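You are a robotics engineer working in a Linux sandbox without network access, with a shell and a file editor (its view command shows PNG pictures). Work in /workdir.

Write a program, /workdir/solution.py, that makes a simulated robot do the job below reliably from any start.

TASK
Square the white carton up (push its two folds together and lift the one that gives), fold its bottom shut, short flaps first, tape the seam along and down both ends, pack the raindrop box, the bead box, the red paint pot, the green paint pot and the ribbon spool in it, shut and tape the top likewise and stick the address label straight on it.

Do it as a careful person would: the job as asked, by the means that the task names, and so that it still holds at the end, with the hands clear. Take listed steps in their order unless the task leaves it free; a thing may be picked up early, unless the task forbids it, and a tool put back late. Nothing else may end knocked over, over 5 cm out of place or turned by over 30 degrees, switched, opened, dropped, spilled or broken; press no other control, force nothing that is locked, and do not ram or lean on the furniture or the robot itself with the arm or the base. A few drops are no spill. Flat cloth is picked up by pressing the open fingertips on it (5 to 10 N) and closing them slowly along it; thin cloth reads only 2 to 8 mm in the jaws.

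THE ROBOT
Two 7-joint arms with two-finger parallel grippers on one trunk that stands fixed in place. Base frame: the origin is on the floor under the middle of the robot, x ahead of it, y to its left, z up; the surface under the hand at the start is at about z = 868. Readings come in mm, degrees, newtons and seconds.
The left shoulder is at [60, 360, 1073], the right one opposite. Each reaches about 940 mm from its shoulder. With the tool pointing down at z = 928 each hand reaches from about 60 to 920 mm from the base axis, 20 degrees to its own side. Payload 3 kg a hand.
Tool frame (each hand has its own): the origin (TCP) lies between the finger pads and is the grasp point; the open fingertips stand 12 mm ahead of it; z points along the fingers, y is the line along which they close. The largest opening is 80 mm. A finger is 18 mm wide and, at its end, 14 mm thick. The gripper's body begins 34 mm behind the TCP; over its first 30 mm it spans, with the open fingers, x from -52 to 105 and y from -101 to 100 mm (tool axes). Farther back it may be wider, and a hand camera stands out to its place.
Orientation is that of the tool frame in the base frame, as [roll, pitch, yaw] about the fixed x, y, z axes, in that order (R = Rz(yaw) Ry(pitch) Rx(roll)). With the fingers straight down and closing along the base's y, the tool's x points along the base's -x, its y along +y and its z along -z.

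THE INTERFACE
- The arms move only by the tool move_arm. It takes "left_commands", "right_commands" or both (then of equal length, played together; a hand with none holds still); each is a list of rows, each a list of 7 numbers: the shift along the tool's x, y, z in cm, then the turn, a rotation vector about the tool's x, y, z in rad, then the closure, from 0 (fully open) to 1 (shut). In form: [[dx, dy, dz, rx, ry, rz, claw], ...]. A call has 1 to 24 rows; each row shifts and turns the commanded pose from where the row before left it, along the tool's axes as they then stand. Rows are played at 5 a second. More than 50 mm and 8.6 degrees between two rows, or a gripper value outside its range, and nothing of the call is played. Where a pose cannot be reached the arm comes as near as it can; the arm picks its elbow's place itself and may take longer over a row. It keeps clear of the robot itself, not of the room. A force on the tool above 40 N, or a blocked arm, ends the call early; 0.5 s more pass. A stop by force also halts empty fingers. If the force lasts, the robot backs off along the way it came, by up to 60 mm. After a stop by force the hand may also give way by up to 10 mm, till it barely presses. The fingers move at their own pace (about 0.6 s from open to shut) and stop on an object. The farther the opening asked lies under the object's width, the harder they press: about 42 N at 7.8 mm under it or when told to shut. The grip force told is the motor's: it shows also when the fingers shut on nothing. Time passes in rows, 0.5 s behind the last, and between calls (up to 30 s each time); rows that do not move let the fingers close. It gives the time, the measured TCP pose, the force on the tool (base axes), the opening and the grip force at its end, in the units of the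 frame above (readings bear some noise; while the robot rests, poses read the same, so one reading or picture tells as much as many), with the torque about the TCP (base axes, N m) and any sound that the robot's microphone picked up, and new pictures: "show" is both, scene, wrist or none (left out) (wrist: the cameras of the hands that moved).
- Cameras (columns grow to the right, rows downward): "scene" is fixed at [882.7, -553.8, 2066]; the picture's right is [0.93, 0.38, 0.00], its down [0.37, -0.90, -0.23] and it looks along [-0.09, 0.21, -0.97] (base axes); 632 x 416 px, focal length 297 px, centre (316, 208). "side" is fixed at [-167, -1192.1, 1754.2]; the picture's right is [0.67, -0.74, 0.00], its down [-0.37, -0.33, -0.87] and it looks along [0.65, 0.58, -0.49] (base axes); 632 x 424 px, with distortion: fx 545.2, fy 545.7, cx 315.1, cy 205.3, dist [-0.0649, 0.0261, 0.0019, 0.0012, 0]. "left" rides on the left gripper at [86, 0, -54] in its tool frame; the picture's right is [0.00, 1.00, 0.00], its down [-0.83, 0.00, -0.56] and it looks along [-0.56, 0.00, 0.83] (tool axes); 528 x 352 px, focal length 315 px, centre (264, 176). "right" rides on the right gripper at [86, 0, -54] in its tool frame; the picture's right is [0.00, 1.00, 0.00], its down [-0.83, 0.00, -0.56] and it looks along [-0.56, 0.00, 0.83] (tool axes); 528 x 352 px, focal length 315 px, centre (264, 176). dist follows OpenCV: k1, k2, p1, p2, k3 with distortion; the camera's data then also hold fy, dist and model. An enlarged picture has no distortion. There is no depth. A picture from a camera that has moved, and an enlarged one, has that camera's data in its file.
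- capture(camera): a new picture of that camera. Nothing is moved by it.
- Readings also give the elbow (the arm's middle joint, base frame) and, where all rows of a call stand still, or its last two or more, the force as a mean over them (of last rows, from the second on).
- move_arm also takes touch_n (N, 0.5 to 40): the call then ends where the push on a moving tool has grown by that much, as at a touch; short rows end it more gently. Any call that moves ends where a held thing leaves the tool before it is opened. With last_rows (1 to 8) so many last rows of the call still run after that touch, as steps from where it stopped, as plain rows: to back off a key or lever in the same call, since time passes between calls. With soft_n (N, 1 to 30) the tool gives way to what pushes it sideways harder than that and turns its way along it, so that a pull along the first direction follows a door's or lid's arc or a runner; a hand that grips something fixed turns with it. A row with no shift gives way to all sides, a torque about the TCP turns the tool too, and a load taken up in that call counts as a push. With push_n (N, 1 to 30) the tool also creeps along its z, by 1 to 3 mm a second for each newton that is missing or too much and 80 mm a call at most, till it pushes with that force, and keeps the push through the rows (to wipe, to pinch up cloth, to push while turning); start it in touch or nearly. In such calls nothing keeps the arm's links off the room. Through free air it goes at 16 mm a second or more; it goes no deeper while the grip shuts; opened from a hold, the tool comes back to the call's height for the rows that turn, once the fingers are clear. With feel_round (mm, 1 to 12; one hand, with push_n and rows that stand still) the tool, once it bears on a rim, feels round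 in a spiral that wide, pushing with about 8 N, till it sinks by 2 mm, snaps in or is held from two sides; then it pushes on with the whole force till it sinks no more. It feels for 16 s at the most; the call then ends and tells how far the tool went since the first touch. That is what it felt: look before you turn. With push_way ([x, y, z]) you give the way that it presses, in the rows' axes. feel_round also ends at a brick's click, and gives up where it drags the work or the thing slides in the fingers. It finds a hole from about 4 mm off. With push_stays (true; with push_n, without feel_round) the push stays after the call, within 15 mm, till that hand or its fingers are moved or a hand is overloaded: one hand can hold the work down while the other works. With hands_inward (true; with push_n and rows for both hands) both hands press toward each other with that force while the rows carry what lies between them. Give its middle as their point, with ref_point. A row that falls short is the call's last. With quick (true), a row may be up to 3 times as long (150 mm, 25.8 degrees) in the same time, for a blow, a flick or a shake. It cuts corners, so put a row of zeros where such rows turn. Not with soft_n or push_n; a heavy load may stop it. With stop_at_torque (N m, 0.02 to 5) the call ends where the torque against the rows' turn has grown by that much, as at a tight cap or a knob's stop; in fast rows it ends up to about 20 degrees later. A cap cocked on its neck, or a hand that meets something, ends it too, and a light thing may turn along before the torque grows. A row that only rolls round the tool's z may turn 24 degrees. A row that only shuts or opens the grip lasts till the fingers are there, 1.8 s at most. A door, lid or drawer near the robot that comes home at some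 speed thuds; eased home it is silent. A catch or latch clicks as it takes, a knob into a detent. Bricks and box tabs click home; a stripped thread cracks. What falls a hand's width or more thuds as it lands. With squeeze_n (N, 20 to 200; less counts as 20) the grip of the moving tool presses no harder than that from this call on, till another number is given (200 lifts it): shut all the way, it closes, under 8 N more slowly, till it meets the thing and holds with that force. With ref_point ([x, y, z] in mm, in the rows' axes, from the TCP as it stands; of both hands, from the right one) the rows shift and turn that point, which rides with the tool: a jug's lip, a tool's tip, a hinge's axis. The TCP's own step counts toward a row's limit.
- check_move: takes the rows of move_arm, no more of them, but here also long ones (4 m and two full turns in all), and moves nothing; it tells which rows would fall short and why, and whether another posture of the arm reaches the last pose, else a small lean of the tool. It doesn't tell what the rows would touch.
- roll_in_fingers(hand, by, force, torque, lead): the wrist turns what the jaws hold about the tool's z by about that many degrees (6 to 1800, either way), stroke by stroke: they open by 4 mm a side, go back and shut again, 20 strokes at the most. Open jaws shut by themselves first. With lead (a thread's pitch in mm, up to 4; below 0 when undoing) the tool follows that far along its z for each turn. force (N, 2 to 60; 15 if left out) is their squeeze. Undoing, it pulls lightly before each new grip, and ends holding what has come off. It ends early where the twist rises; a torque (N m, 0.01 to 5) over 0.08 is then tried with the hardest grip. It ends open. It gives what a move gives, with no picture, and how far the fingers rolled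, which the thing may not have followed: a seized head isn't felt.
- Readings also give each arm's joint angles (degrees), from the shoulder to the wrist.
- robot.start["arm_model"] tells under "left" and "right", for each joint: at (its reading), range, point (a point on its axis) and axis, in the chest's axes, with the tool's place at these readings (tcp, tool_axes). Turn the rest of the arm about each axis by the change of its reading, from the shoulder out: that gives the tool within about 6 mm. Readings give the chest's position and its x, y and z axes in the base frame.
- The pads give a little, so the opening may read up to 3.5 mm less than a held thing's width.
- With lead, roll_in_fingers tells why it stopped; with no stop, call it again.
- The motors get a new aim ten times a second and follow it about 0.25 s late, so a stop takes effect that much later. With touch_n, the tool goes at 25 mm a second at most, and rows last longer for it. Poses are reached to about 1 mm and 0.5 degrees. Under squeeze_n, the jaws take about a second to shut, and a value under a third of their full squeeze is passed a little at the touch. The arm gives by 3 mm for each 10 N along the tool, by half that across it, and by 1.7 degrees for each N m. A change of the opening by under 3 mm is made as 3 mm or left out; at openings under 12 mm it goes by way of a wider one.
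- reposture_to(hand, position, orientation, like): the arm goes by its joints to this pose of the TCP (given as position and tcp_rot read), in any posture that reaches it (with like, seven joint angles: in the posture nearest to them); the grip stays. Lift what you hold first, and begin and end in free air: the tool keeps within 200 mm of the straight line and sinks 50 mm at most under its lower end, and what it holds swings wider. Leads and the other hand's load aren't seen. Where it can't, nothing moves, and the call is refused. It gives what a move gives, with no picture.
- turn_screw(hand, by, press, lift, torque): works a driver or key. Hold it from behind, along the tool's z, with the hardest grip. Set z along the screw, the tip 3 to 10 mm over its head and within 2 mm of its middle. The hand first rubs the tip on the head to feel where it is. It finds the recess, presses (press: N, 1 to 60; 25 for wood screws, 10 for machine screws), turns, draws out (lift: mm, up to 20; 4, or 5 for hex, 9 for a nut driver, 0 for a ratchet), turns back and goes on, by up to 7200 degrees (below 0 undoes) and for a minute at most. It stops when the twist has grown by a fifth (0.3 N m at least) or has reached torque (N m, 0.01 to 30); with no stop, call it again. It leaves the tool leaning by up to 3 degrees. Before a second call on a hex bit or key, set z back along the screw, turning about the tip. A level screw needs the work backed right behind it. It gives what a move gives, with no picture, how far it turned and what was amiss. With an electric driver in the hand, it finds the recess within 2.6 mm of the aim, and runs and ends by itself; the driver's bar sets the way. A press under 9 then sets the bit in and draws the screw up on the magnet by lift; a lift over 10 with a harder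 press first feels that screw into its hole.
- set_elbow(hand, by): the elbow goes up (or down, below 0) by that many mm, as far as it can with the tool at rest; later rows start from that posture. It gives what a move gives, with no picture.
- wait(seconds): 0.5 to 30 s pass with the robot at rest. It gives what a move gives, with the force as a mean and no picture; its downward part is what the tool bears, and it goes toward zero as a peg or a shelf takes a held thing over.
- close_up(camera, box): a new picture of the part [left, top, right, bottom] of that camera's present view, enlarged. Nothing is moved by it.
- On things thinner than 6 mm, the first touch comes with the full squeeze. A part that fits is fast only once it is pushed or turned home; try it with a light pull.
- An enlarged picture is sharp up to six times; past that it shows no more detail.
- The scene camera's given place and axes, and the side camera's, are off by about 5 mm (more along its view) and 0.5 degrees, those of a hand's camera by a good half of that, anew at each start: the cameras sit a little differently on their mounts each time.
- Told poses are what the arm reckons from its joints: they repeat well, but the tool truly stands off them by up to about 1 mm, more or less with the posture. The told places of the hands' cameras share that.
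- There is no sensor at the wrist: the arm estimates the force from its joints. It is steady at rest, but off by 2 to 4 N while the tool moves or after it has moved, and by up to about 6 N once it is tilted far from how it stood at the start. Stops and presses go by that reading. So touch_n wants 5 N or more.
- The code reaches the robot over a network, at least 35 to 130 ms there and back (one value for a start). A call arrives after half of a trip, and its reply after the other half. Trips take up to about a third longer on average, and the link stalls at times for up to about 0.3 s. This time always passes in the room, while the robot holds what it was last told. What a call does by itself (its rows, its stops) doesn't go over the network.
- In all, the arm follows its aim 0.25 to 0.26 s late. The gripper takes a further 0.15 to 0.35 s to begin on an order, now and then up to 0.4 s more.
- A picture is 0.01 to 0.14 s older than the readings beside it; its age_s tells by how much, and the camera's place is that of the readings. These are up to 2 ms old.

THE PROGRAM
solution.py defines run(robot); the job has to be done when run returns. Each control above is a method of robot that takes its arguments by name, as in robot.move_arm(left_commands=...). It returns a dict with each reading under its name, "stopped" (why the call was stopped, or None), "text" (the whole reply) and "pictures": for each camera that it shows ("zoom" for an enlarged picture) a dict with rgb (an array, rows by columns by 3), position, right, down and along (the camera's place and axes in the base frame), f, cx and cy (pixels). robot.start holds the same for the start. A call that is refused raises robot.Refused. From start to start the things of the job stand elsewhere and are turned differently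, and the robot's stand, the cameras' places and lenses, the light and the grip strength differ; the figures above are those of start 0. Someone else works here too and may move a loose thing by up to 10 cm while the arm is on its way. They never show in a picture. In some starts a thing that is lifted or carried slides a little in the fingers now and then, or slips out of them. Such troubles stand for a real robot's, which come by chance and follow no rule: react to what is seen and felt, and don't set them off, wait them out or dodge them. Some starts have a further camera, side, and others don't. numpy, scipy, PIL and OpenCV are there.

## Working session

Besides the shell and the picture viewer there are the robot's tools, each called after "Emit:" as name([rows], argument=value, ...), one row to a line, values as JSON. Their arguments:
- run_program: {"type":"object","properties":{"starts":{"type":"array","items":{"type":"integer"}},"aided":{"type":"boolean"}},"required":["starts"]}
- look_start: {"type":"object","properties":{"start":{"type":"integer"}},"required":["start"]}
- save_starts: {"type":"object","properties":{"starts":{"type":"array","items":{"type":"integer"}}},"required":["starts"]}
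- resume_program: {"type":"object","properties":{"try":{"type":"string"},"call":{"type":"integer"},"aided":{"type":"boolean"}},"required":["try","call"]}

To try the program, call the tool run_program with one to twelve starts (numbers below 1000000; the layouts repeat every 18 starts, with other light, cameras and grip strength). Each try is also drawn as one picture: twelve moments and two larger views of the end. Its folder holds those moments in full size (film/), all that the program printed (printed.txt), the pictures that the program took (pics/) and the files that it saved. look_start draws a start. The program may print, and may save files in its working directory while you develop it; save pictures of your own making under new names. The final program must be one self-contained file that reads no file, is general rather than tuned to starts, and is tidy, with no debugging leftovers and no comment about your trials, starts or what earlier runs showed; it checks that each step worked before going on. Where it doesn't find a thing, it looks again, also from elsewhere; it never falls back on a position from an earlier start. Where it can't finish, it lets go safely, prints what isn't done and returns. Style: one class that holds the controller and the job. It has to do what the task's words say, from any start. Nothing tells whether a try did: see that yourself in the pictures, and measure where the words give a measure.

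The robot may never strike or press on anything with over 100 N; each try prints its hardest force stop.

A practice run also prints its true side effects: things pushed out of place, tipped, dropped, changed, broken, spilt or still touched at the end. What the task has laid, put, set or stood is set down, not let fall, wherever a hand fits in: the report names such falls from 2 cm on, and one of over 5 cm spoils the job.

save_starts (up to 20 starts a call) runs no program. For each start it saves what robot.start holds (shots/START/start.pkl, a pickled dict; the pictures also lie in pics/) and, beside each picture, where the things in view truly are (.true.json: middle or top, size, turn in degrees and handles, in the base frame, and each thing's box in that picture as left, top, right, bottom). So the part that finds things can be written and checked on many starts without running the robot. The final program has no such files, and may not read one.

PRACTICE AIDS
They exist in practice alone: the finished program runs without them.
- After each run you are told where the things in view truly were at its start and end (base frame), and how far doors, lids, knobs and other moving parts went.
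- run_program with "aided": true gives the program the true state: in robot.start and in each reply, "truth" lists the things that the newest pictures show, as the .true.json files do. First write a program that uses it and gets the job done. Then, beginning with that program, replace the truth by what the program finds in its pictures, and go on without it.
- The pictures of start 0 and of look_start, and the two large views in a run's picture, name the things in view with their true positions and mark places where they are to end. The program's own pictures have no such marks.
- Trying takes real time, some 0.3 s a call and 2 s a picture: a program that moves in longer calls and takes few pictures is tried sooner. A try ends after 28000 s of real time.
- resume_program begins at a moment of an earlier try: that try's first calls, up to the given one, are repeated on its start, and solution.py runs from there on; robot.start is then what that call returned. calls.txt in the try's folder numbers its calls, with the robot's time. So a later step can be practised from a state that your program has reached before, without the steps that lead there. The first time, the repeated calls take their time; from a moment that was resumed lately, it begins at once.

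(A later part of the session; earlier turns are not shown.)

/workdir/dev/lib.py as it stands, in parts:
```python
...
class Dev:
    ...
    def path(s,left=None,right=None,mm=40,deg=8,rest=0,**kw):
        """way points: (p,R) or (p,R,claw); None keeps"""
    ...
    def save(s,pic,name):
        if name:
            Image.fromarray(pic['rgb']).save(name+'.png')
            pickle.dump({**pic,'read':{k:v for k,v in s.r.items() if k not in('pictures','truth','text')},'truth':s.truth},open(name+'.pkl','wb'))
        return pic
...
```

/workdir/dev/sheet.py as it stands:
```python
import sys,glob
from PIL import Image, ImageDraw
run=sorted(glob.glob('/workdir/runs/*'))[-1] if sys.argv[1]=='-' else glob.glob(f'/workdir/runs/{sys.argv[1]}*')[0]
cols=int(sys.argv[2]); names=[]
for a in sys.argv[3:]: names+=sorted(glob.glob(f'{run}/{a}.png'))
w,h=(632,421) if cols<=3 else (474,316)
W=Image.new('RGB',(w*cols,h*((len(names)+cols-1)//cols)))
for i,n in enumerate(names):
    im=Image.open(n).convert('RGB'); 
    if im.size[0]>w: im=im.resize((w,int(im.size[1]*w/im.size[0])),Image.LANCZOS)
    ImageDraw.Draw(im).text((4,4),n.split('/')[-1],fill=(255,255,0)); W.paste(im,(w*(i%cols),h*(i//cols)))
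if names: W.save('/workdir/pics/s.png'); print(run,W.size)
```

```bash
cd /workdir/dev; cat job.py
```

```text
    # ---------------------------------------------------------------- planning

    def feeder_outline(self):
        return outline(*self.label, -60, 82, -61, 61)

    def thing_outline(self, name):
        width, length = self.size[name][:2]
        return outline(*self.things[name], -length / 2, length / 2, -width / 2, width / 2)

    def choose_places(self):
        """Where the carton is squared up, taped and packed, clear of the rest and in reach."""
        feeder = self.feeder_outline()
        roll = self.gun[0] + turn(Z, self.gun[1]) @ GUN_ROLL
        behind_gun = outline(vec(self.edge + 385, roll[1]), 0, 0, 200, -300, 150)

        def station(x, y):
            """Turned so that the right arm is neither folded up at one end nor stretched at the other."""
            return vec(x, y, BENCH), 10 + (580 - x) / 10 + (y + 190) / 25

        def room(place):
            middle, yaw = place
            body = outline(middle, yaw, *BODY)
            return min(body[:, 0].min() - self.edge + 10,
                       gap(body, feeder) - 20,
                       gap(outline(middle, yaw, 0, 200, -35, 35), feeder) - 10,
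                       gap(outline(middle, yaw, 100, 260, -280, 0), behind_gun),
                       body[:, 1].min() - roll[1] - 260,
                       spare("left", middle + turn(Z, yaw) @ vec(40, LONG_HINGE, 300)) - 10,
                       middle[0] - 520, 652 - middle[0], 25) - abs(middle[1] + 200) / 50

        self.station = max((station(x, y) for x in range(510, 670, 4) for y in range(-290, -60, 5)), key=room)
        y = self.station[0][1]

        def rightmost(x, z, least):
            """The farthest place to the right, from `least` on, that the left hand has in reach."""
            return next(y for y in np.arange(least, 300, 5) if spare("left", vec(x, y, BENCH + z)) > 15)

        x = max(self.edge + 112, 505)       # close to the robot, a full quarter turn would bring the arms together
        self.packing = vec(x, rightmost(x + 43, 245, y), BENCH), min(90 + (x - 600) / 8, 90)
        x = self.edge + 100
        self.squaring = vec(x, rightmost(x, 190, roll[1] + 142 - FLAT[2] + 135) - 135, BENCH), 0

    # ------------------------------------------------------------ small things

    def hand_room(self, p, yaw, opening, obstacles):
        """Room round a hand that points down with its TCP at p; obstacles: (outline, top)."""
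        reach = opening / 2
        parts = [((-9, 9, reach, reach + 15), -TIP), ((-9, 9, -reach - 15, -reach), -TIP),
                 ((-11, 11, -reach - 26, reach + 26), 14), ((-20, 20, -101, 101), 34),
                 ((20, 52, -17, 17), 43), ((-110, -20, -13, 13), 48), ((-56, 56, -56, 56), 105)]
        return min([gap(outline(p, yaw, *box), shape) for box, height in parts
                    for shape, top in obstacles if top + 3 > p[2] + height], default=99)

    def obstacles(self, but=None):
        found = [(outline(*self.label, *box), BENCH + LABEL_HEIGHT + 2) for box in (FEEDER, LABEL)]
        found.append((outline(vec(self.edge, self.left_end - 6), 0, 0, 500, 0, 400), BENCH + 250))
        found += [(self.thing_outline(name), BENCH + self.size[name][2])
                  for name in self.things if name != but]
        if self.carton is not None:
            found.append((outline(*self.carton, *BODY), BENCH + 200))
        return found

    def grasp(self, name, by, packing):
        """TCP, yaw and the thing's width between the jaws, with the hand turned `by` on it."""
        width, length, height, is_round = self.size[name]
        middle, lie = self.things[name]
        under, _, off_centre = PACKED[name][1:] if packing else (LOWEST, 0, 0)
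        p = middle - turn(Z, lie + by) @ X * (off_centre if self.size[name] == THINGS[name] else 0)
        p[2] = BENCH + max(height - 9, 24, LOWEST - under)      # any lower, a pad would jam in the spool
        return p, lie + by, width if is_round or by % 180 == 0 else length

    def choose_grasp(self, name, hands, packing):
        """The roomiest grasp: its room, the hand and its turn on the thing."""
        width, length, _, is_round = self.size[name]
        obstacles = self.obstacles(but=name)

        def rated(hand, by):
            p, yaw, span = self.grasp(name, by, packing)
            room = self.hand_room(p, yaw, span + 16, obstacles)
            return min(room, 14) + self.comfort(hand, p, yaw) - (0 if span == width else 5), room, hand, by

        turns = range(PACKED[name][2] if packing else 0, 360, 10 if is_round else 180 if packing or length > 70 else 90)
        return max(rated(hand, by) for hand in hands for by in turns)[1:]

    def comfort(self, hand, p, yaw):
        """Falls as a hand that points down nears the end of its reach or of its wrist's range."""
        return (min(spare(hand, p + 110 * Z) - 10, 0) / 2 + min(self.unwound(hand, p, yaw)[1] - 40, 0) / 3
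                - abs(wrap(yaw)) / 200 - norm(p - SHOULDER[hand]) / 200)

    def drag(self, hand, start, yaw, end, end_yaw, opening):
        """Slides a thing along the bench under the fingertips, which bear on its top at `start`."""
        lean = leaning(hand, start + 80 * Z, yaw)
        p = start - TIP * down(yaw) @ lean @ Z
        self.travel(hand, start, yaw, opening)
        self.move(mm=25, **{hand: [(p + 68 * Z, down(yaw) @ lean)]})
        if self.descend(hand, p + 8 * Z) and self.feel(hand, -Z, 8, 18, step=1):
            self.move(mm=10, deg=2, **{hand: [(self.aim[hand][0] + (end - start) * (1, 1, 0), down(end_yaw) @ lean)]})
        self.rise(hand, start[2] + 110)

    def drag_clear(self, name, hands, packing):
        """Slides a thing to where the hand has room and reach to grip it."""
        (middle, lie), obstacles = self.things[name], self.obstacles(but=name)
        if self.carton is None:
            obstacles.append((outline(*self.flat, *FLAT), BENCH + 10))

        def worth(step):
            gaps = []
            for part in (0.5, 1):
                self.things[name] = middle + part * step, lie
                gaps += [gap(self.thing_outline(name), shape) for shape, _ in obstacles]
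            return (min(self.choose_grasp(name, hands, packing)[0], 14) + 2 * min(*gaps, 10) - norm(step) / 50
                    + 10 * min(middle[0] + step[0] - self.edge - 45, 0)
                    + min(max(spare(hand, middle + step + 110 * Z) for hand in hands) - 10, 0) / 2)

        def ease(hand, yaw):
            return (min(self.hand_room(p + 4 * Z, yaw, 8, obstacles) for p in (top, top + step)) / 4
                    + min(spare(hand, top + 80 * Z, down(yaw) @ leaning(hand, top + 80 * Z, yaw) @ Z), 0)
                    + self.comfort(hand, top, yaw))

        step = max((turn(Z, way) @ X * far for way in range(0, 360, 30) for far in (30, 55, 80)), key=worth)
        self.things[name] = middle + step, lie
        top = middle + self.size[name][2] * Z
        _, hand, yaw = max((ease(hand, yaw), hand, yaw) for hand in hands for yaw in range(0, 360, 15))
        self.drag(hand, top, yaw, top + step, yaw, 8)

    def in_the_way(self, name, hands):
        """A neighbour that can be picked up and without which there is room to grip the thing for packing."""
        for other in [each for each in self.things if each != name]:
            place = self.things.pop(other)
            room = self.choose_grasp(name, hands, True)[0]
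            self.things[other] = place
            if min(room, self.choose_grasp(other, hands, False)[0]) > 4:
                return other
        return None

    def make_room(self, name, hand, hands, packing):
        """For a thing that the hand does not fit round: moves the carton, a neighbour or the thing itself."""
        place = self.carton
        if place is not None and gap(self.thing_outline(name), outline(*place, *BODY)) < 40:
            self.place_carton((place[0] - 55 * Y, place[1]), OPEN)
            self.set_aside(name, hands)
            self.place_carton(place, OPEN)
        elif neighbour := packing and self.in_the_way(name, hands):
            self.set_aside(neighbour, hands)
        else:
            self.drag_clear(name, (hand,), packing)

    def take(self, name, hands, packing=False):
        """Picks a thing up; tells the hand, the grasp and the thing's width in it."""
        for tries in range(10):
            room, hand, by = self.choose_grasp(name, hands, packing)
            self.park(*(other for other in HANDS if other != hand))
            p, yaw, span = self.grasp(name, by, packing)
            self.travel(hand, p, yaw, span + 16)
            close = self.hand_room(p + 80 * Z, yaw, span + 16, self.obstacles(but=name)) > 3
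            self.move(**{hand: [(p + 80 * Z if close else None,)] * 3})
            (middle, lie), size = self.things[name], self.size[name]
            found = self.see_thing(name, [self.view(hand)], around(middle, 120))
            if not found:
                self.find_thing(name, hand)
                continue
            self.things[name] = found[0], 0 if self.size[name][3] else lie + wrap(found[1] - lie, 180)
            if norm(found[0] - middle) > 15 or abs(self.things[name][1] - lie) > 15 or self.size[name] != size:
                continue
            if spare(hand, p + 60 * Z) < 0:
                self.drag_clear(name, hands, packing)
                continue
            if room < 3:
                self.make_room(name, hand, hands, packing)
                continue
            p, yaw, _ = self.grasp(name, by, packing)
            self.move(**{hand: [(p + 60 * Z, down(yaw))]})
            if self.descend(hand, p):
                self.jaws(hand, SHUT_ON_THING)
                self.rise(hand, p[2] + 15)
                if self.holds(hand, span) or name in self.fallen and self.carries(hand):
                    return hand, p, yaw, span
                self.move(mm=12, options={"touch_n": 6}, **{hand: [(p,)]})
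                self.jaws(hand, span + 16)
            if tries > 2:
                self.fallen.add(name)
        raise Stuck(f"could not pick up the {name}")

    def set_down(self, hand, p, above=14):
        """Lowers what the hand holds to p, or till it bears, and lets go."""
        if self.descend(hand, p + above * Z):
            self.feel(hand, -Z, 3, above + 1, step=2.5)
        self.jaws(hand, min(self.width(hand) + 12, 80))

    def zones(self):
        """The parts of the bench that the work on the carton takes up from now on."""
        zones = [outline(*self.station, -175, 230, -200, 175), outline(*self.packing, -140, 175, -160, 125)]
        if self.carton is None:
            zones += [outline(*self.flat, -160, 160, -330, 130), outline(*self.squaring, -170, 170, -340, 165),
                      outline(vec(self.edge + 120, self.station[0][1]), 0, -170, 170, -170, 170)]
        return zones

    def free_spot(self, name, hand, span):
        """Where, and with which yaw, a hand can leave a thing for the left one to pick up again."""
        obstacles, zones = self.obstacles(but=name), self.zones()
        length = sum(self.size[name][:2]) - span

        def worth(place):
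            p, yaw = vec(place[0], place[1], BENCH + 20), place[2]
            shape = outline(p, yaw, -length / 2, length / 2, -span / 2, span / 2)
            apart = min(gap(shape, other) for other, _ in obstacles)
            room = self.hand_room(p, yaw, span + 16, obstacles)
            lack = min(apart - 8, room - 5, self.unwound(hand, p, yaw)[1] - 15,
                       *(spare(each, p + 110 * Z) - 10 for each in (hand, "left")), 0)
            return (100 * lack + 10 * min(*(gap(shape, zone) - 10 for zone in zones), 0)
                    + min(apart, 42) + min(room, 14) + self.comfort(hand, p, yaw) - place[1] / 50)

        x, y, yaw = max(itertools.product(np.arange(45, 300, 15) + self.edge, np.arange(-60, self.left_end - 50, 15),
                                          (0, 90, 180, -90)), key=worth)
        return vec(x, y, BENCH), yaw

    def set_aside(self, name, hands):
        hand, p, _, span = self.take(name, hands)
        spot, yaw = self.free_spot(name, hand, span)
        self.travel(hand, spot, yaw)
        if self.carries(hand):
            self.set_down(hand, vec(spot[0], spot[1], p[2]))
        if self.aim[hand][0][2] > p[2] + 20:
            self.fallen.add(name)
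        self.things[name] = vec(*self.aim[hand][0][:2], BENCH), yaw + (0 if span == self.size[name][0] else 90)

    def clear_bench(self):
        """Moves the things that lie where the carton is to be worked on, or out of reach."""
        for name in sorted(self.things, key=lambda n: -self.things[n][0][1]):
            for _ in range(3):
                self.find_thing(name, "left" if self.things[name][0][1] > -150 else "right")
                if (min(gap(self.thing_outline(name), zone) for zone in self.zones()) > 0
                        and spare("left", self.things[name][0] + 135 * Z) > 5):
                    break
                self.set_aside(name, HANDS)
        self.park(*HANDS)

    # ------------------------------------------------------------- squaring up

    def slide_flat(self):
        """Slides the flat carton under the fingertips to where both hands reach its folds."""
        goal = self.squaring[0]
        for slack in (1, 1, 1, 1.5, 2, 2):
            self.find_flat()
            middle, yaw = self.flat
            if norm((middle - goal)[:2]) < 12 * slack and abs(yaw) < 3 * slack:
                return
            spot = vec(0, -100, 16)
            self.drag("right", middle + turn(Z, yaw) @ spot, yaw, goal + spot, 0, 80)
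            self.flat = goal, 0
        raise Stuck("could not slide the flat carton into place")

    def square_up(self):
        """Pushes the folds together, lifts the right one, and takes the tube between the hands."""
        middle, yaw = self.flat
        M = turn(Z, yaw)

        def at(y, z, R=None, opening=None):
            return vec(middle[0], middle[1], BENCH) + M @ vec(0, y, z), None if R is None else M @ R, opening

        straddle = turn(X, 10) @ down()
        self.must(left=self.swing("left", at(FLAT[3] + 20, 130)[0], yaw - 90, 40))
        self.must(right=self.swing("right", at(FLAT[2] + 26, 130)[0], yaw, 80) + [(None,)] * 2)
        if not self.stayed(self.flat, self.flat_shape, "white", *HANDS):
            raise Stuck("the flat carton has moved")
        self.must(mm=20, left=[at(FLAT[3] + 20, 70)], right=[at(FLAT[2] + 26, 70, straddle)])
        if not (self.descend("left", at(FLAT[3] + 20, 15.5)[0]) and self.descend("right", at(FLAT[2] + 26, 23.2)[0])):
            raise Stuck("something is in the way at the flat carton's folds")
        if not self.squeeze(M @ Y, 24, 32):
            raise Stuck("the flat carton's folds were not felt")
        touch = {hand: (M.T @ (self.pose(hand)[0] - middle))[1] for hand in HANDS}
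        give = {hand: (M.T @ (self.aim[hand][0] - middle))[1] - touch[hand] for hand in HANDS}

        def lift(*angles):
            """From 64 degrees on the wall bears on the left hand's housing, which goes along."""
< truncated lines 276-418 >
... = self.carton, -self.flaps[0]
        ways = {hand: [self.flap_grip(hand, splay, self.skew, 12)] for hand in HANDS}
        for k in np.linspace(0, 1, 10)[1:]:
            self.carton = middle + (place[0] - middle) * k ** 2, yaw + (place[1] - yaw) * k
            for hand in HANDS:
                ways[hand].append(self.flap_grip(hand, splay, self.skew * (1 - k), 12))
        self.must(mm=15, deg=4, **ways)
        if self.top == TOP_UPTURNED and self.flaps == OPEN:
            self.train_creases()
        self.must(mm=4, **{hand: [self.flap_grip(hand, splay, lift=-1)] for hand in HANDS})
        if self.flaps != flaps:
            self.must(deg=7, **{hand: [self.flap_grip(hand, angle, lift=-1) for angle in (13, 26, 40, 28, 17)]
                                for hand in HANDS})
            self.flaps = flaps

    def train_creases(self):
        """Folds the tube nearly flat the other way, after which it springs back to square."""
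        poses = [(splay, 0) for splay in (9, 18, 26)] + [(26, skew) for skew in range(16, 81, 16)]
        self.must(mm=15, deg=5, **{hand: [self.flap_grip(hand, *pose, 12) for pose in poses + poses[-2::-1] + [(0, 0)]]
                                   for hand in HANDS})

    # ----------------------------------------------------------------- folding

    def on_long_flap(self, hand, angle, x, radius=72, off=0, tilt=None):
        """Way point for shut fingers on the outside of that hand's long flap."""
        side = SIDE[hand]
        s, c = sincos(angle)
        R = turn(X, -side * (90 - (np.clip(angle, 10, 55) if tilt is None else tilt))) @ down()
        return self.at(x, side * (LONG_HINGE - radius * s + (4 + off) * c),
                       radius * c + (4 + off) * s, R, 0, back=TIP)

    def fold_short_flaps(self):
        """Bears on each short flap's edge, so that the carton stays, and leads it in; holds both."""
        R = turn(X, 20) @ down(-90)
        self.must(right=self.swing("right", self.at(-90, -90, 145), self.carton[1] - 90, 0))
        for end in (-1, 1)[len(OPEN) - len(self.flaps):]:
            def on_edge(angle, lift):
                """The hand leans back to reach the far flap while that is upright."""
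                s, c = sincos(angle)
                lean = turn(Y, min(angle - 45, 0) / 4 if end > 0 else 0)
                return self.at(end * (SHORT_HINGE + 4 - (FLAP + 2) * s), 0, FLAP * c + lift, lean @ R, 0, back=TIP)

            for first in (0, 14, 28):
                self.must(mm=25, right=[on_edge(first, 20)])
                self.true_up("right")
                self.must(right=[on_edge(first, 5)])
                free = self.force("right")[2]
                gone = self.feel("right", -Z, 5, 11, step=1)
                if gone:
                    break
            lift = 5 - (gone or 5)
            for angle in range(first + 5, 21, 5):
                self.must(right=[on_edge(angle, lift)])
                lift += float(np.clip((self.force("right")[2] - free - 6) / 4, -1, 1))
            self.press(right=[on_edge(angle, lift) for angle in (30, 45, 60, 75, 90, 103)])
            self.must(mm=20, right=[on_edge(angle, lift) for angle, lift in ((80, 0), (60, 0), (45, 5), (45, 50))])
            self.flaps = self.flaps[:-1]
        self.flaps = AJAR
        self.must(right=[self.at(0, 0, 115, R, 80, back=TIP)] * 3 + [self.at(0, 0, 80, R, back=TIP)])
        self.must(mm=8, right=[self.at(0, 0, 40, R, back=TIP), self.at(0, 0, 10, R, 56, back=TIP),
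                               self.at(0, 2, 0, turn(X, 28) @ down(-90), back=TIP)])

    def fold_long_flaps(self):
        """Folds the left long flap over the short ones while they are held, then the right."""
        def flap(hand, angles, **how):
            return [self.on_long_flap(hand, angle, -64 if hand == "left" else 20, **how) for angle in angles]

        start = flap("left", [-20], off=50)[0]
        self.must(left=[(start[0] + 130 * Z, start[1], 0), start] + flap("left", [-20], off=10))
        self.press(left=flap("left", (0, 15, 30, 45, 60)))
        if self.aim["right"][0][2] < self.at(0, 0, 60)[2]:
            R = turn(X, 28) @ down(-90)
            self.must(mm=15, right=[self.at(0, -30, 70, R), self.at(0, -50, 160, R, 0)])
        self.press(left=flap("left", (75, 90)))
        start = flap("right", [-20], off=50)[0]
        self.must(right=[self.at(0, -200, 170, turn(X, 28) @ down()), (start[0] + 60 * Z, start[1])]
                  + flap("right", [-20], off=10))
        self.press(right=flap("right", (0, 20, 40, 60, 75, 90), radius=60))
        self.robot.wait(seconds=12)     # creases take time to set; then both flaps spring back alike
        self.must(mm=10, left=flap("left", (75, 60)) + flap("left", [40], off=80),
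                  right=flap("right", (75, 60), radius=60) + flap("right", [40], off=80))

    def press(self, **ways):
        """Goes through way points one by one, as far as the other arm allows, and gives up where a flap resists."""
        (hand, way), = ways.items()
        before = self.force(hand)
        for point in way:
            self.move(mm=8, **{hand: [point]})
            if self.reply["stopped"] or norm(self.force(hand) - before) > 22:
                raise Stuck("a flap is jammed")

    def fold_shut(self):
        self.place_carton(self.station, SPLAYED)
        steps = self.fold_short_flaps, self.fold_long_flaps
        for _ in range(3):
            if not self.attempt(*steps):
                self.withdraw()
            left, right = self.find_carton()[:2]
            if min(left, right) > 30:
                return
            if left > 30:
                steps = (self.fold_long_flaps,)
        raise Stuck("could not fold the flaps in")

    # ------------------------------------------------------------------ taping

    def hold_flaps(self):
        """The left hand presses both long flaps flat at the seam's near end, leaning off the other arm's way."""
        R = turn(Z, -28) @ turn(Y, -30) @ down()
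        self.must(left=[(vec(640, 80, 1210),)])     # with the arm stretched first, its elbow stays outside
        self.must(left=[self.at(-80, 0, 130, R, 80, back=TIP)] * 3)
        self.true_up("left")
        self.press(left=[self.at(-80, 0, z, R, opening, back=TIP)
                         for z, opening in ((57, 80), (38, 62), (18, 51), (5, 49))])
        if not self.feel("left", -Z, 12, 18, step=1):
            raise Stuck("the flaps were not felt")

    def take_gun(self):
        """Grips the handle with one finger slid up against the roll, which keeps the gun from twisting."""
        for _ in range(4):
            self.find_gun()
            self.reposture("right", *self.aim["right"], ELBOW_OUT)
            middle, yaw = self.gun
            nose = turn(Z, yaw) @ X
            p = middle + turn(Z, yaw) @ GUN_GRIP - 10 * nose
            self.must(right=self.swing("right", p + 110 * Z, yaw, 52) + [(p + 60 * Z, turn(Z, yaw) @ GUN_HAND)] * 3)
            if (self.stayed(self.gun, self.gun_shape, "red", "right")
                    and self.move(mm=15, options={"touch_n": 10}, right=[(p,)])):
                self.jaws("right", GUN_HANDLE + 7)
                self.shift(mm=3, right=15 * nose)
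                self.jaws("right", 0)
                if self.holds("right", GUN_HANDLE):
                    self.seated, self.sag = self.handle_width(), 0
                    return
                self.jaws("right", 52)
            self.shift(right=120 * Z)
        raise Stuck("could not pick up the tape gun")

    def check_gun(self):
        """Notes how far it has sagged in the jaws, which brings its handle nearer to the camera."""
        self.sag = 34 * math.log(self.handle_width() / self.seated)
        if abs(self.sag) > 6:
            raise Stuck("the tape gun has slipped in the jaws")

    def gun_tipping(self, place):
        """Way from lying to nearly upright with the nose on the bench; level, it would sag in the jaws."""
        middle, yaw = place
        start, end = middle + turn(Z, yaw) @ GUN_GRIP, vec(self.edge + 20, self.station[0][1] - 300, 0)
        way = []
        for k in np.linspace(0, 1, 9):
            G = turn(Z, yaw + (-5 - yaw) * k) @ turn(Y, 45 * k) @ turn(X, 60 * k)
            p = start + (end - start) * k
            p[2] = BENCH + (G @ (GUN_GRIP - GUN_TOE))[2]
            way.append((p, G @ GUN_HAND))
        return way

    def roller_at(self, x, z, slope, y=0):
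        """Way point that puts the gun's roller there; at slope 90 its nose points down.

        Beside the carton the gun is turned to the right, or its handle would meet the forearm."""
        s, c = sincos(slope)
        nose, roll = vec(c, 0, -s), vec(s, 0, c)
        G = turn(Z, (self.carton[1] + 5) * y / 270) @ np.column_stack([nose, roll, np.cross(nose, roll)])
        return self.at(*(vec(x, y, z) + G @ (GUN_GRIP - GUN_ROLLER)), G @ turn(Y, -self.sag) @ GUN_HAND, 0)

    def roll_on_end(self, end, first, last, slope):
        """Feels for an end wall and rolls along it, anew till the tape is heard to take on the first half.

        The gun gives in the jaws, so keeping it on the wall takes a growing lead."""
        lead = float(np.interp(self.reply["right_grip_force"], (22, 42), (15, 10))) * (1 if end > 0 else 0.7)
        for _ in range(4):
            self.must(mm=10, right=[self.roller_at(end * (ON_END + 9), first, slope)])
            gone = self.feel("right", turn(Z, self.carton[1]) @ X * -end, 5, 18) or 18
            way = [self.roller_at(end * (ON_END + 9 - gone - k * lead), first + k * (last - first), slope)
                   for k in (0.55, 1)]
            self.heard = ""
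            self.must(mm=8, right=way[:1])
            if "rip" in self.heard:
                self.must(mm=8, right=way[1:])
                return
            self.must(mm=10, right=[self.roller_at(end * (ON_END + 9), (first + last) / 2, slope)])
        raise Stuck("the tape does not stick")

    def roll_on_top(self, stops, z, free):
        """Rolls along the seam with an even force; tells the roller's last height."""
        for x in stops:
            self.must(mm=10, right=[self.roller_at(x, z, 84)])
            z += 0.2 * float(np.clip(self.force("right")[2] - free[2] - ROLLING, -6, 6))
        return z

    def roll_over_edge(self, z):
        """Tips the gun back over the near edge, with the shoulder turned so that the handle passes it."""
        for x, slope in ((HALF_LONG, 84), (ON_END - 7, 62), (ON_END - 3, 40)):
            self.must(mm=10, deg=6, right=[self.roller_at(-x, z, slope)])
            shoulder, lean = self.joints("right")[:2]
            if shoulder < -20 and 2.5 < abs(lean) < 9:      # the upper arm is nearly upright, but not quite
                self.swivel("right", shoulder + 8)
        self.must(mm=10, deg=6, right=[self.roller_at(-ON_END - 8, 8, 30), self.roller_at(-ON_END - 9, -4, 27)])

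    def roll_tape(self):
        """Up the far end, along the seam, down the near end, and off."""
        far, near = ON_END, -ON_END
        self.must(mm=25, deg=5, right=self.gun_tipping(self.gun))
        for stop in ((-20, TOP_UPTURNED - 20 - self.top, 45, -270), (70, 30, 65, -150), (far + 10, 26, 72)):
            self.way_back.insert(0, self.roller_at(*stop))
            self.must(mm=25, deg=5, right=self.way_back[:1])
            self.check_gun()
        beside = self.way_back[1:]
        self.way_back.insert(0, self.roller_at(far + 10, 0, 78))
        self.must(mm=20, right=[self.way_back[0], self.roller_at(far + 10, -TAPE_END, 84),
                                self.roller_at(far + 9, -TAPE_END, 90)])
        free = self.force("right")
        self.roll_on_end(1, -TAPE_END, 0, 91)
        self.heard = ""
        self.must(mm=8, right=[self.roller_at(far, 2, 90), self.roller_at(far - 3, 20, 84)])
        self.way_back = [self.roller_at(40, 45, 80)] + beside
        self.check_gun()
        self.must(mm=8, right=[self.roller_at(HALF_LONG - 11, 20, 84)])
        gone = self.feel("right", -Z, ROLLING - 2, 16, step=1)
        if gone is None:
            raise Stuck("the tape gun did not meet the carton's top")
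        z = self.roll_on_top((HALF_LONG - 16, 85, 55, 20, -20), 20 - gone, free)
        self.shift(left=15 * Z, right=2 * Z)       # pressed at rest, the gun would creep round in the jaws
        self.must(left=[self.at(-90, 100, 50, turn(Y, -30) @ down(), 0),
                        self.on_long_flap("left", 90, 0, 20, off=20, tilt=40),
                        self.on_long_flap("left", 90, 0, 20, off=4, tilt=40)])
        self.feel("left", -Z, 18, 14)
        z = self.roll_on_top((-24, -55, -85, -HALF_LONG + 10), z, free)
        self.way_back = [self.roller_at(near - 105, -TAPE_END + 15, 78), self.roller_at(-200, -20, 70, y=-150),
                         self.roller_at(-90, -20, 45, y=-270)]
        self.roll_over_edge(z + 6)
        whole = "snap" not in self.heard
        self.roll_on_end(-1, -16, -TAPE_END, 27)
        self.must(mm=6, deg=4, right=[self.roller_at(near - 4, -TAPE_END, 30), self.roller_at(near - 5, -TAPE_END, 50)])
        self.must(mm=20, right=self.way_back[:1])
        if not whole:
            raise Stuck("the tape parted")

    def lay_gun(self, way):
        """Takes the gun along the way, as far as it stays in the jaws, and lets go where it bears."""
        for point in way:
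            if self.holds("right", GUN_HANDLE):
                self.move(mm=25, deg=5, options={"touch_n": 14} if point is way[-1] else None, right=[point])
        self.way_back = []
        self.move(right=[(None, None, 52)] * 4 + [(self.aim["right"][0] + 120 * Z,)])

    def tidy_gun(self, home):
        """Slides the gun to its place, if it has come to lie elsewhere."""
        for _ in range(3):
            self.find_gun()
            if norm(self.gun[0] - home[0]) < 22 and abs(self.gun[1] - home[1]) < 12:
                break
            self.take_gun()
            self.lay_gun(self.gun_tipping(home)[:1])
        self.park("right")

    def tape(self):
        """Tapes the seam and puts the gun back; if the gun slips out, it is picked up where it fell."""
        home = None
        for _ in range(5):
            if not self.attempt(self.fetch_carton):
                self.withdraw()
                self.find_carton()
            self.find_gun()
            done = self.attempt(self.hold_flaps)
            if done:
                self.take_gun()
                home = home or self.gun
                done = self.attempt(self.roll_tape)
                self.lay_gun(self.way_back + self.gun_tipping(home)[::-1])
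            self.move(left=[(self.aim["left"][0] + 80 * Z,)])
            self.flaps = ()
            self.find_carton()
            if done and self.tape_shows():
                self.tidy_gun(home)
                return
            self.flaps = AJAR
            self.find_carton()
        raise Stuck("could not tape the seam")
```

```bash
cd /workdir/dev; cat job2.py
```

```text
    # ------------------------------------------------------ turning and packing

    def pinch_height(self):
        return TURN_PINCH if self.top == TOP_UPRIGHT else TOP_UPTURNED + 2 - TURN_PINCH

    def lean_hands(self, *leans, mm=25):
        """Takes both hands through (roll, tilt) pairs, high over the carton's place."""
        middle, yaw = self.carton
        for lean in leans:
            self.carry(vec(min(middle[0], 560), middle[1], BENCH + 265), yaw, *lean, mm=mm)

    def pinch_carton(self, *leans):
        """Lifts the carton between the hands by its long walls."""
        (middle, yaw), (roll, tilt) = self.carton, leans[-1]
        self.pinch_half = HALF_WIDE + 70
        self.lean_hands(*leans, mm=40)
        self.pinch_half = HALF_WIDE + 25
        held = middle + self.pinch_height() * Z
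        self.carry(held + 60 * Z, yaw, roll, tilt)
        self.pinch_half = HALF_WIDE + 4
        self.carry(held, yaw, roll, tilt)
        if not self.squeeze(turn(Z, yaw) @ Y, 10, 16):
            raise Stuck("the carton was not felt between the hands")
        self.pinch_half = self.pinch_middle()[1] - 9 * abs(sincos(tilt)[0])
        self.carry(held + 40 * Z, yaw, roll, tilt, mm=12)

    def stand_carton(self, place, lean):
        """Sets the pinched carton down there."""
        middle, yaw = self.carton = place
        across = turn(Z, yaw) @ Y
        self.carry(middle + (self.pinch_height() + 60) * Z, yaw, *lean)
        self.carry(middle + (self.pinch_height() + 13) * Z, yaw, *lean, mm=12)
        self.lower_pinched(across)
        self.shift(left=40 * across + 140 * Z, right=-40 * across + 140 * Z)

    def fetch_carton(self):
        """Brings the folded carton back to where it is taped, if it has been pushed off."""
        if norm(self.carton[0] - self.station[0]) > 30 or abs(self.carton[1] - self.station[1]) > 11:
            steep = -180, -72
            self.pinch_carton(steep)
            self.stand_carton(self.station, steep)
            self.find_carton()

    def turn_over(self):
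        """Rolls the carton onto its taped bottom."""
        self.pinch_carton((-90, 0), (-180, -35))
        self.lean_hands((-180, -35), (-180, 0), (-90, 0), (0, 0), (0, 40))
        self.top, self.flaps = TOP_UPRIGHT, OPEN
        self.stand_carton(self.carton, (0, 40))

    def put_in(self, name):
        """Takes a thing to its spot in the carton, or to another if that is taken; else back to where it lay."""
        own, under = PACKED[name][:2]
        _, lay, lay_yaw, _ = self.take(name, ("left",), packing=True)
        height = max(lay[2] - BENCH, LOWEST)
        above = lay[2] - BENCH + under - height + 14

        def lowered(spot):
            """Tells how far over the floor the thing stays."""
            p = self.at(*spot[:2], FLOOR + height - self.top)
            if self.travel("left", p, self.carton[1] + spot[2]) and self.carries("left"):
                self.move(options={"touch_n": 12}, left=[(p + above * Z,)])
            if not self.carries("left"):
                self.fallen.add(name)
                self.things[name] = vec(*self.aim["left"][0][:2], BENCH), 0
                raise Stuck(f"the {name} slipped out")
            return self.aim["left"][0][2] - p[2]

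        over = {}
        for spot in (own, (1.1 * own[0], own[1] + 3, own[2]), *(other for other in SPOTS if other != own)):
            over[spot] = lowered(spot)
            if over[spot] < above + 1:
                self.set_down("left", self.aim["left"][0] - above * Z, above)
                if spot == own and name == "bead box" and self.size[name] == THINGS[name]:
                    self.push_back(height)
                return
        if lowered(min(over, key=over.get)) + FLOOR + self.size[name][2] < self.top - 6:
            self.jaws("left", min(self.width("left") + 12, 80))
        else:
            self.travel("left", lay, lay_yaw)
            self.set_down("left", lay)

    def push_back(self, height):
        """Pushes the bead box to the long wall, which makes room for the pots."""
        opening, z = self.opening["left"], FLOOR + height + 2 - self.top
        self.must(mm=8, left=[(self.at(0, 18, z),)] + [(None, None, 0)] * 4
                  + [(self.at(0, 42, z),), (self.at(0, 38, z),)] + [(None, None, opening)] * 4)

    def pack(self, name):
        for _ in range(4):
            self.attempt(lambda: self.put_in(name))
            self.rise("left", OVER_FLAPS)
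            if self.lies_inside(name):
                del self.things[name]
                return
            self.place_carton(self.packing, OPEN)
        raise Stuck(f"could not get the {name} into the carton")

    # --------------------------------------------------------------- labelling

    def clear_feeder(self):
        """Slides the shut carton out of the low way that the hand takes to the label."""
        lane = outline(*self.label, -245, 0, -30, 30), outline(*self.label, -165, 0, -60, 115)
        others = self.feeder_outline(), outline(*self.gun, -155, 160, -65, 65)

        def body(p):
            return outline(p, self.carton[1], *BODY)

        def worth(step):
            start, goal = self.carton[0], self.carton[0] + step
            return min(min(gap(body(goal), part) for part in lane) - 12,
                       min(gap(body(start + k * step), other) for k in (0.3, 0.6, 1) for other in others) - 12,
                       goal[0] - self.edge - 100, self.left_end - goal[1] - 230,
                       spare("left", goal + vec(48, LABEL_PLACE, 160)) - 8, 0) - norm(step) / 50

        for _ in range(3):
            middle, yaw = self.carton
            if min(gap(body(middle), part) for part in lane) > 0:
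                return
            step = max((vec(x, y, 0) for x in range(-100, 61, 10) for y in range(-150, 401, 10)), key=worth)
            top = middle + (self.top + 2) * Z
            self.drag("left", top, yaw, top + step, yaw, 80)
            self.carton = middle + step, yaw
            self.find_carton()

    def peel_label(self):
        """Pinches the label's overhanging end and draws it off the feeder."""
        for _ in range(3):
            self.find_label()
            middle, yaw = self.label
            M = turn(Z, yaw)

            def at(x, z, opening=None, slope=38):
                return middle + M @ vec(x - 60, 0, z), M @ frame(turn(Y, slope) @ X, Y), opening

            self.travel("left", at(-90, 170)[0], yaw - 90, 40)
            self.must(left=[at(-80, 120, slope=60), at(-50, 40), (None,)])
            self.true_up("left")
            self.must(mm=6, left=[at(-20, 2), at(4, 4), at(8, 19, 30), at(11, 24, 14)] + [(None, None, 0)] * 5)
            self.must(mm=8, left=[at(16, 42), at(26, 70), at(30, 100), at(10, 140)])
            self.must(left=[at(-70, 170)] * 3)
            if share([self.view("left")], "paper", self.label_shape((middle[0], middle[1], yaw))) < 0.3:
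                return
            self.must(left=[at(-90, 170, 40, slope=60)])
        raise Stuck("could not peel the label off")

    def stick_label(self):
        """Lays the label lengthwise on the left flap, far end first, and presses it down all over."""
        s, c = sincos(45)

        def crease_at(x, z):
            """The stiff piece in the jaws ends there."""
            return self.at(x - 41 * c, LABEL_PLACE, z + 2 + 41 * s, frame(turn(Y, 45) @ X, Y))

        self.must(left=[crease_at(20, 110)])
        self.must(mm=6, left=[crease_at(20, 76)] + [crease_at(58 - 80 * sincos(a)[1], 80 * sincos(a)[0])
                                                   for a in (55, 40, 30, 20, 10, 4)])
        if self.feel("left", -Z, 5, 24) is None:
            raise Stuck("the label did not meet the carton")
        self.jaws("left", 12)
        self.shift(mm=5, left=turn(Z, self.carton[1]) @ vec(-40, 0, 14))
        self.must(left=[self.at(-50, LABEL_PLACE, 70, down(-90)), self.at(48, LABEL_PLACE, 50, down(), 54)])
        for opening in (54, 0):
            self.must(left=[self.at(48, LABEL_PLACE, 12, down(), opening, back=TIP)] * 4)
            self.must(mm=5, left=[self.at(48, LABEL_PLACE, 5, down(), back=TIP)])
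            gone = self.feel("left", -Z, 12, 18)
            if gone is None:
                raise Stuck("the label was not felt")
            for x in (48, 24, 0, -24, -48):
                self.move(mm=10, left=[self.at(x, LABEL_PLACE, 5 - gone + z, down(), back=TIP)
                                       for z in (14, 8, 6, 4, 2, 0, 0, 0, 14)])
        self.rise("left", self.at(0, 0, 120)[2])

    def put_label_on(self):
        self.clear_feeder()
        self.peel_label()
        self.stick_label()
        self.find_carton()
        if not self.label_shows():
            raise Stuck("the label is not seen on the carton")

    # ----------------------------------------------------------------- the job

    def work(self):
        steps = [("square the carton up", self.survey, self.choose_places, self.erect),
                 ("fold its bottom shut", self.fold_shut),
                 ("tape its bottom", self.tape),
                 ("turn it over", self.turn_over, self.clear_bench, lambda: self.place_carton(self.packing, OPEN)),
                 *((f"pack the {name}", lambda name=name: self.pack(name)) for name in THINGS),
                 ("fold its top shut", self.fold_shut),
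                 ("tape its top", self.tape),
                 ("stick the label on", self.put_label_on)]
        while steps and self.attempt(*steps[0][1:]):
            del steps[0]
        if steps:
            self.attempt(self.withdraw)
            print("Not done:", "; ".join(step[0] for step in steps))
        else:
            print("The carton is packed, taped and labelled.")
```

```bash
cd /workdir/dev; cat > chk2.py <<'EOF'
# unaided runs: for each taping: near end + top, far end; last: label
import sys,glob,os,numpy as np
from PIL import Image,ImageDraw
runs=[x for a in sys.argv[1:] for x in sorted(glob.glob(f'/workdir/runs/{a}*'))]
rows=[]
for r in runs:
    P=sorted((int(os.path.basename(f).split('_')[0]),os.path.basename(f)[:-4].split('_')[1],f) for f in glob.glob(r+'/pics/*.png'))
    pairs=[i for i in range(1,len(P)) if P[i][1]=='right' and P[i-1][1]=='left' and P[i][0]==P[i-1][0]+1]
    after=[i for i in pairs if i>6 and all(P[j][1]=='right' for j in range(i-5,i-1)) and i+2<len(P) and P[i+1][1]=='right' and P[i+2][1]=='right']
    t=[]
    def tile(i,box):
        im=Image.open(P[i][2]).convert('RGB').crop(box).resize((230,230),Image.LANCZOS)
        ImageDraw.Draw(im).text((2,2),r[-4:]+' '+str(P[i][0]),fill=(255,255,0)); t.append(im)
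    for i in (after[:1]+after[-1:]):
        tile(i,(150,0,400,250)); tile(i+1,(130,0,400,270))
    tile(pairs[-1]-1,(140,0,390,250)); tile(pairs[-1],(150,0,400,250))
    rows.append(t); print(r,[P[i][0] for i in after])
W=Image.new('RGB',(230*6,230*len(rows)))
for y,t in enumerate(rows):
    for x,im in enumerate(t): W.paste(im,(230*x,230*y))
W.save('/workdir/pics/s.png')
EOF
python3 chk2.py 118_start9002 118_start9003 118_start9004 118_start9005 118_start9007 118_start9008; cp ../pics/s.png ../pics/s1.png;  python3 chk2.py 118_start901; cp ../pics/s.png ../pics/s2.png
```

```text
/workdir/runs/118_start9002 [415, 847]
/workdir/runs/118_start9003 [439, 893]
/workdir/runs/118_start9004 [456, 955]
/workdir/runs/118_start9005 [409, 853]
/workdir/runs/118_start9007 [426, 906]
/workdir/runs/118_start9008 [429, 946]
/workdir/runs/118_start9010 [437, 948]
/workdir/runs/118_start9011 [432, 895]
/workdir/runs/118_start9013 [431, 899]
/workdir/runs/118_start9014 [416, 976]
/workdir/runs/118_start9016 [465, 1026]
/workdir/runs/118_start9017 [417, 852]
```

View /workdir/pics/s1.png

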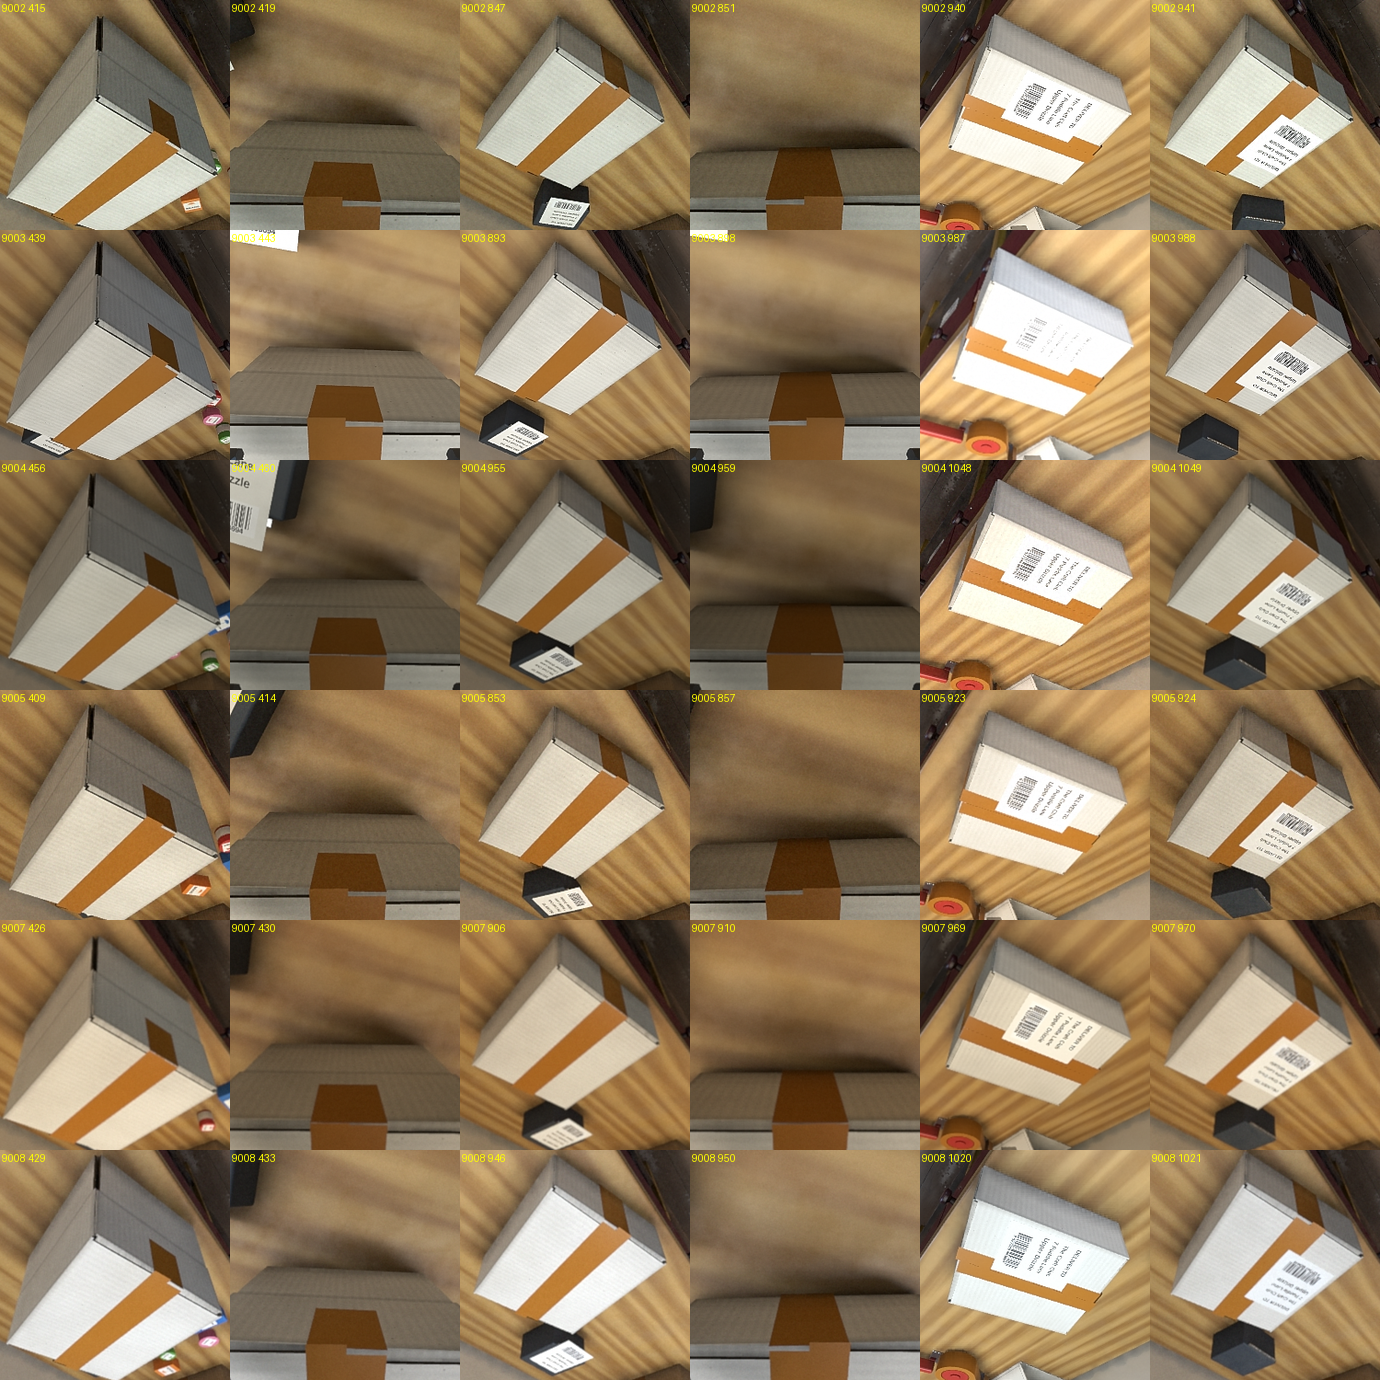

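View /workdir/pics/s2.png

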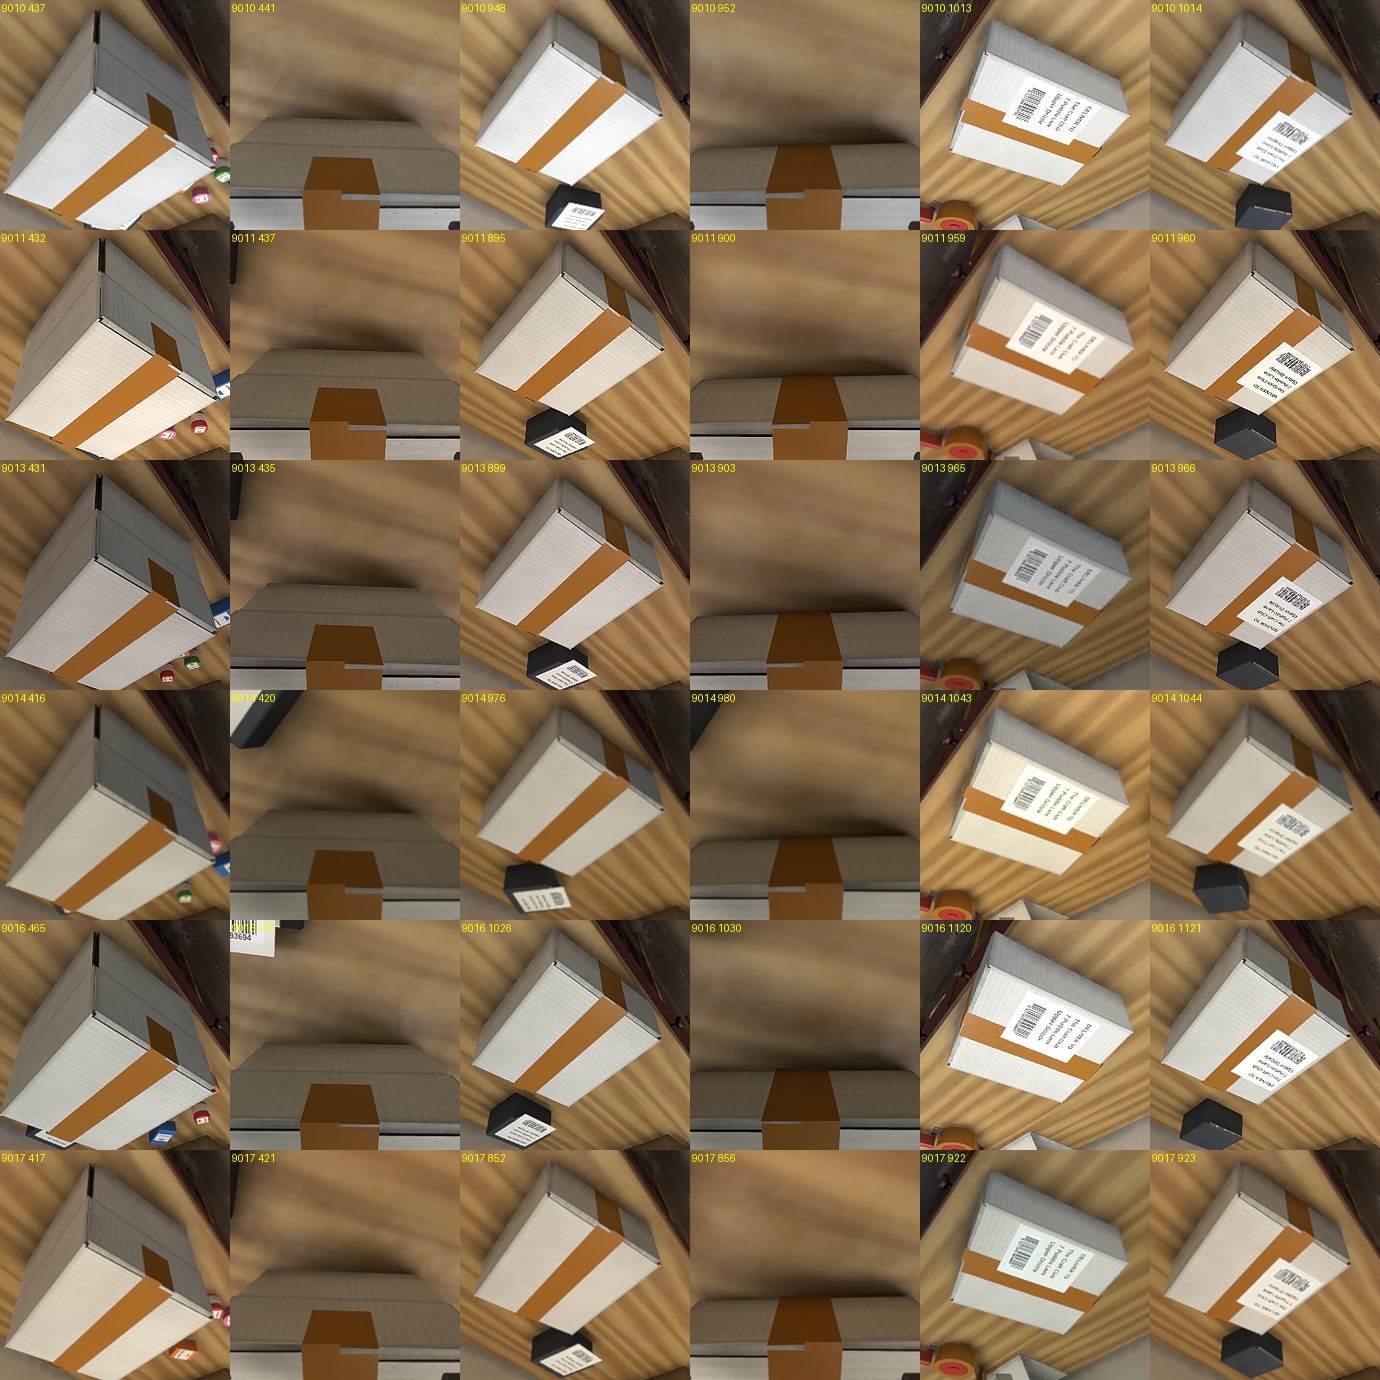

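```bash
cd /workdir/dev; python3 sheet.py 118_start9016 3 'pics/560_left' 'pics/579_left' 'pics/602_left' 'pics/625_left' 'pics/648_left' 'pics/670_left'; head -20 ../runs/118_start9010/calls.txt; grep -n -i -E "stop|force" ../runs/118_start9010/calls.txt | head; cat ../runs/118_start9010/printed.txt
```

```text
/workdir/runs/118_start9016 (1896, 842)
1 3.4 s move_arm
2 5.5 s reposture_to
3 8.8 s move_arm
4 8.9 s capture
5 9.1 s capture
6 10.9 s move_arm
7 11.0 s capture
8 11.2 s capture
9 13.1 s move_arm
10 13.2 s capture
11 13.4 s capture
12 17.6 s move_arm
13 20.0 s move_arm
14 20.2 s capture
15 21.9 s move_arm
16 22.1 s capture
17 23.8 s move_arm
18 24.0 s capture
19 26.6 s move_arm
20 31.4 s move_arm
The carton is packed, taped and labelled.
```

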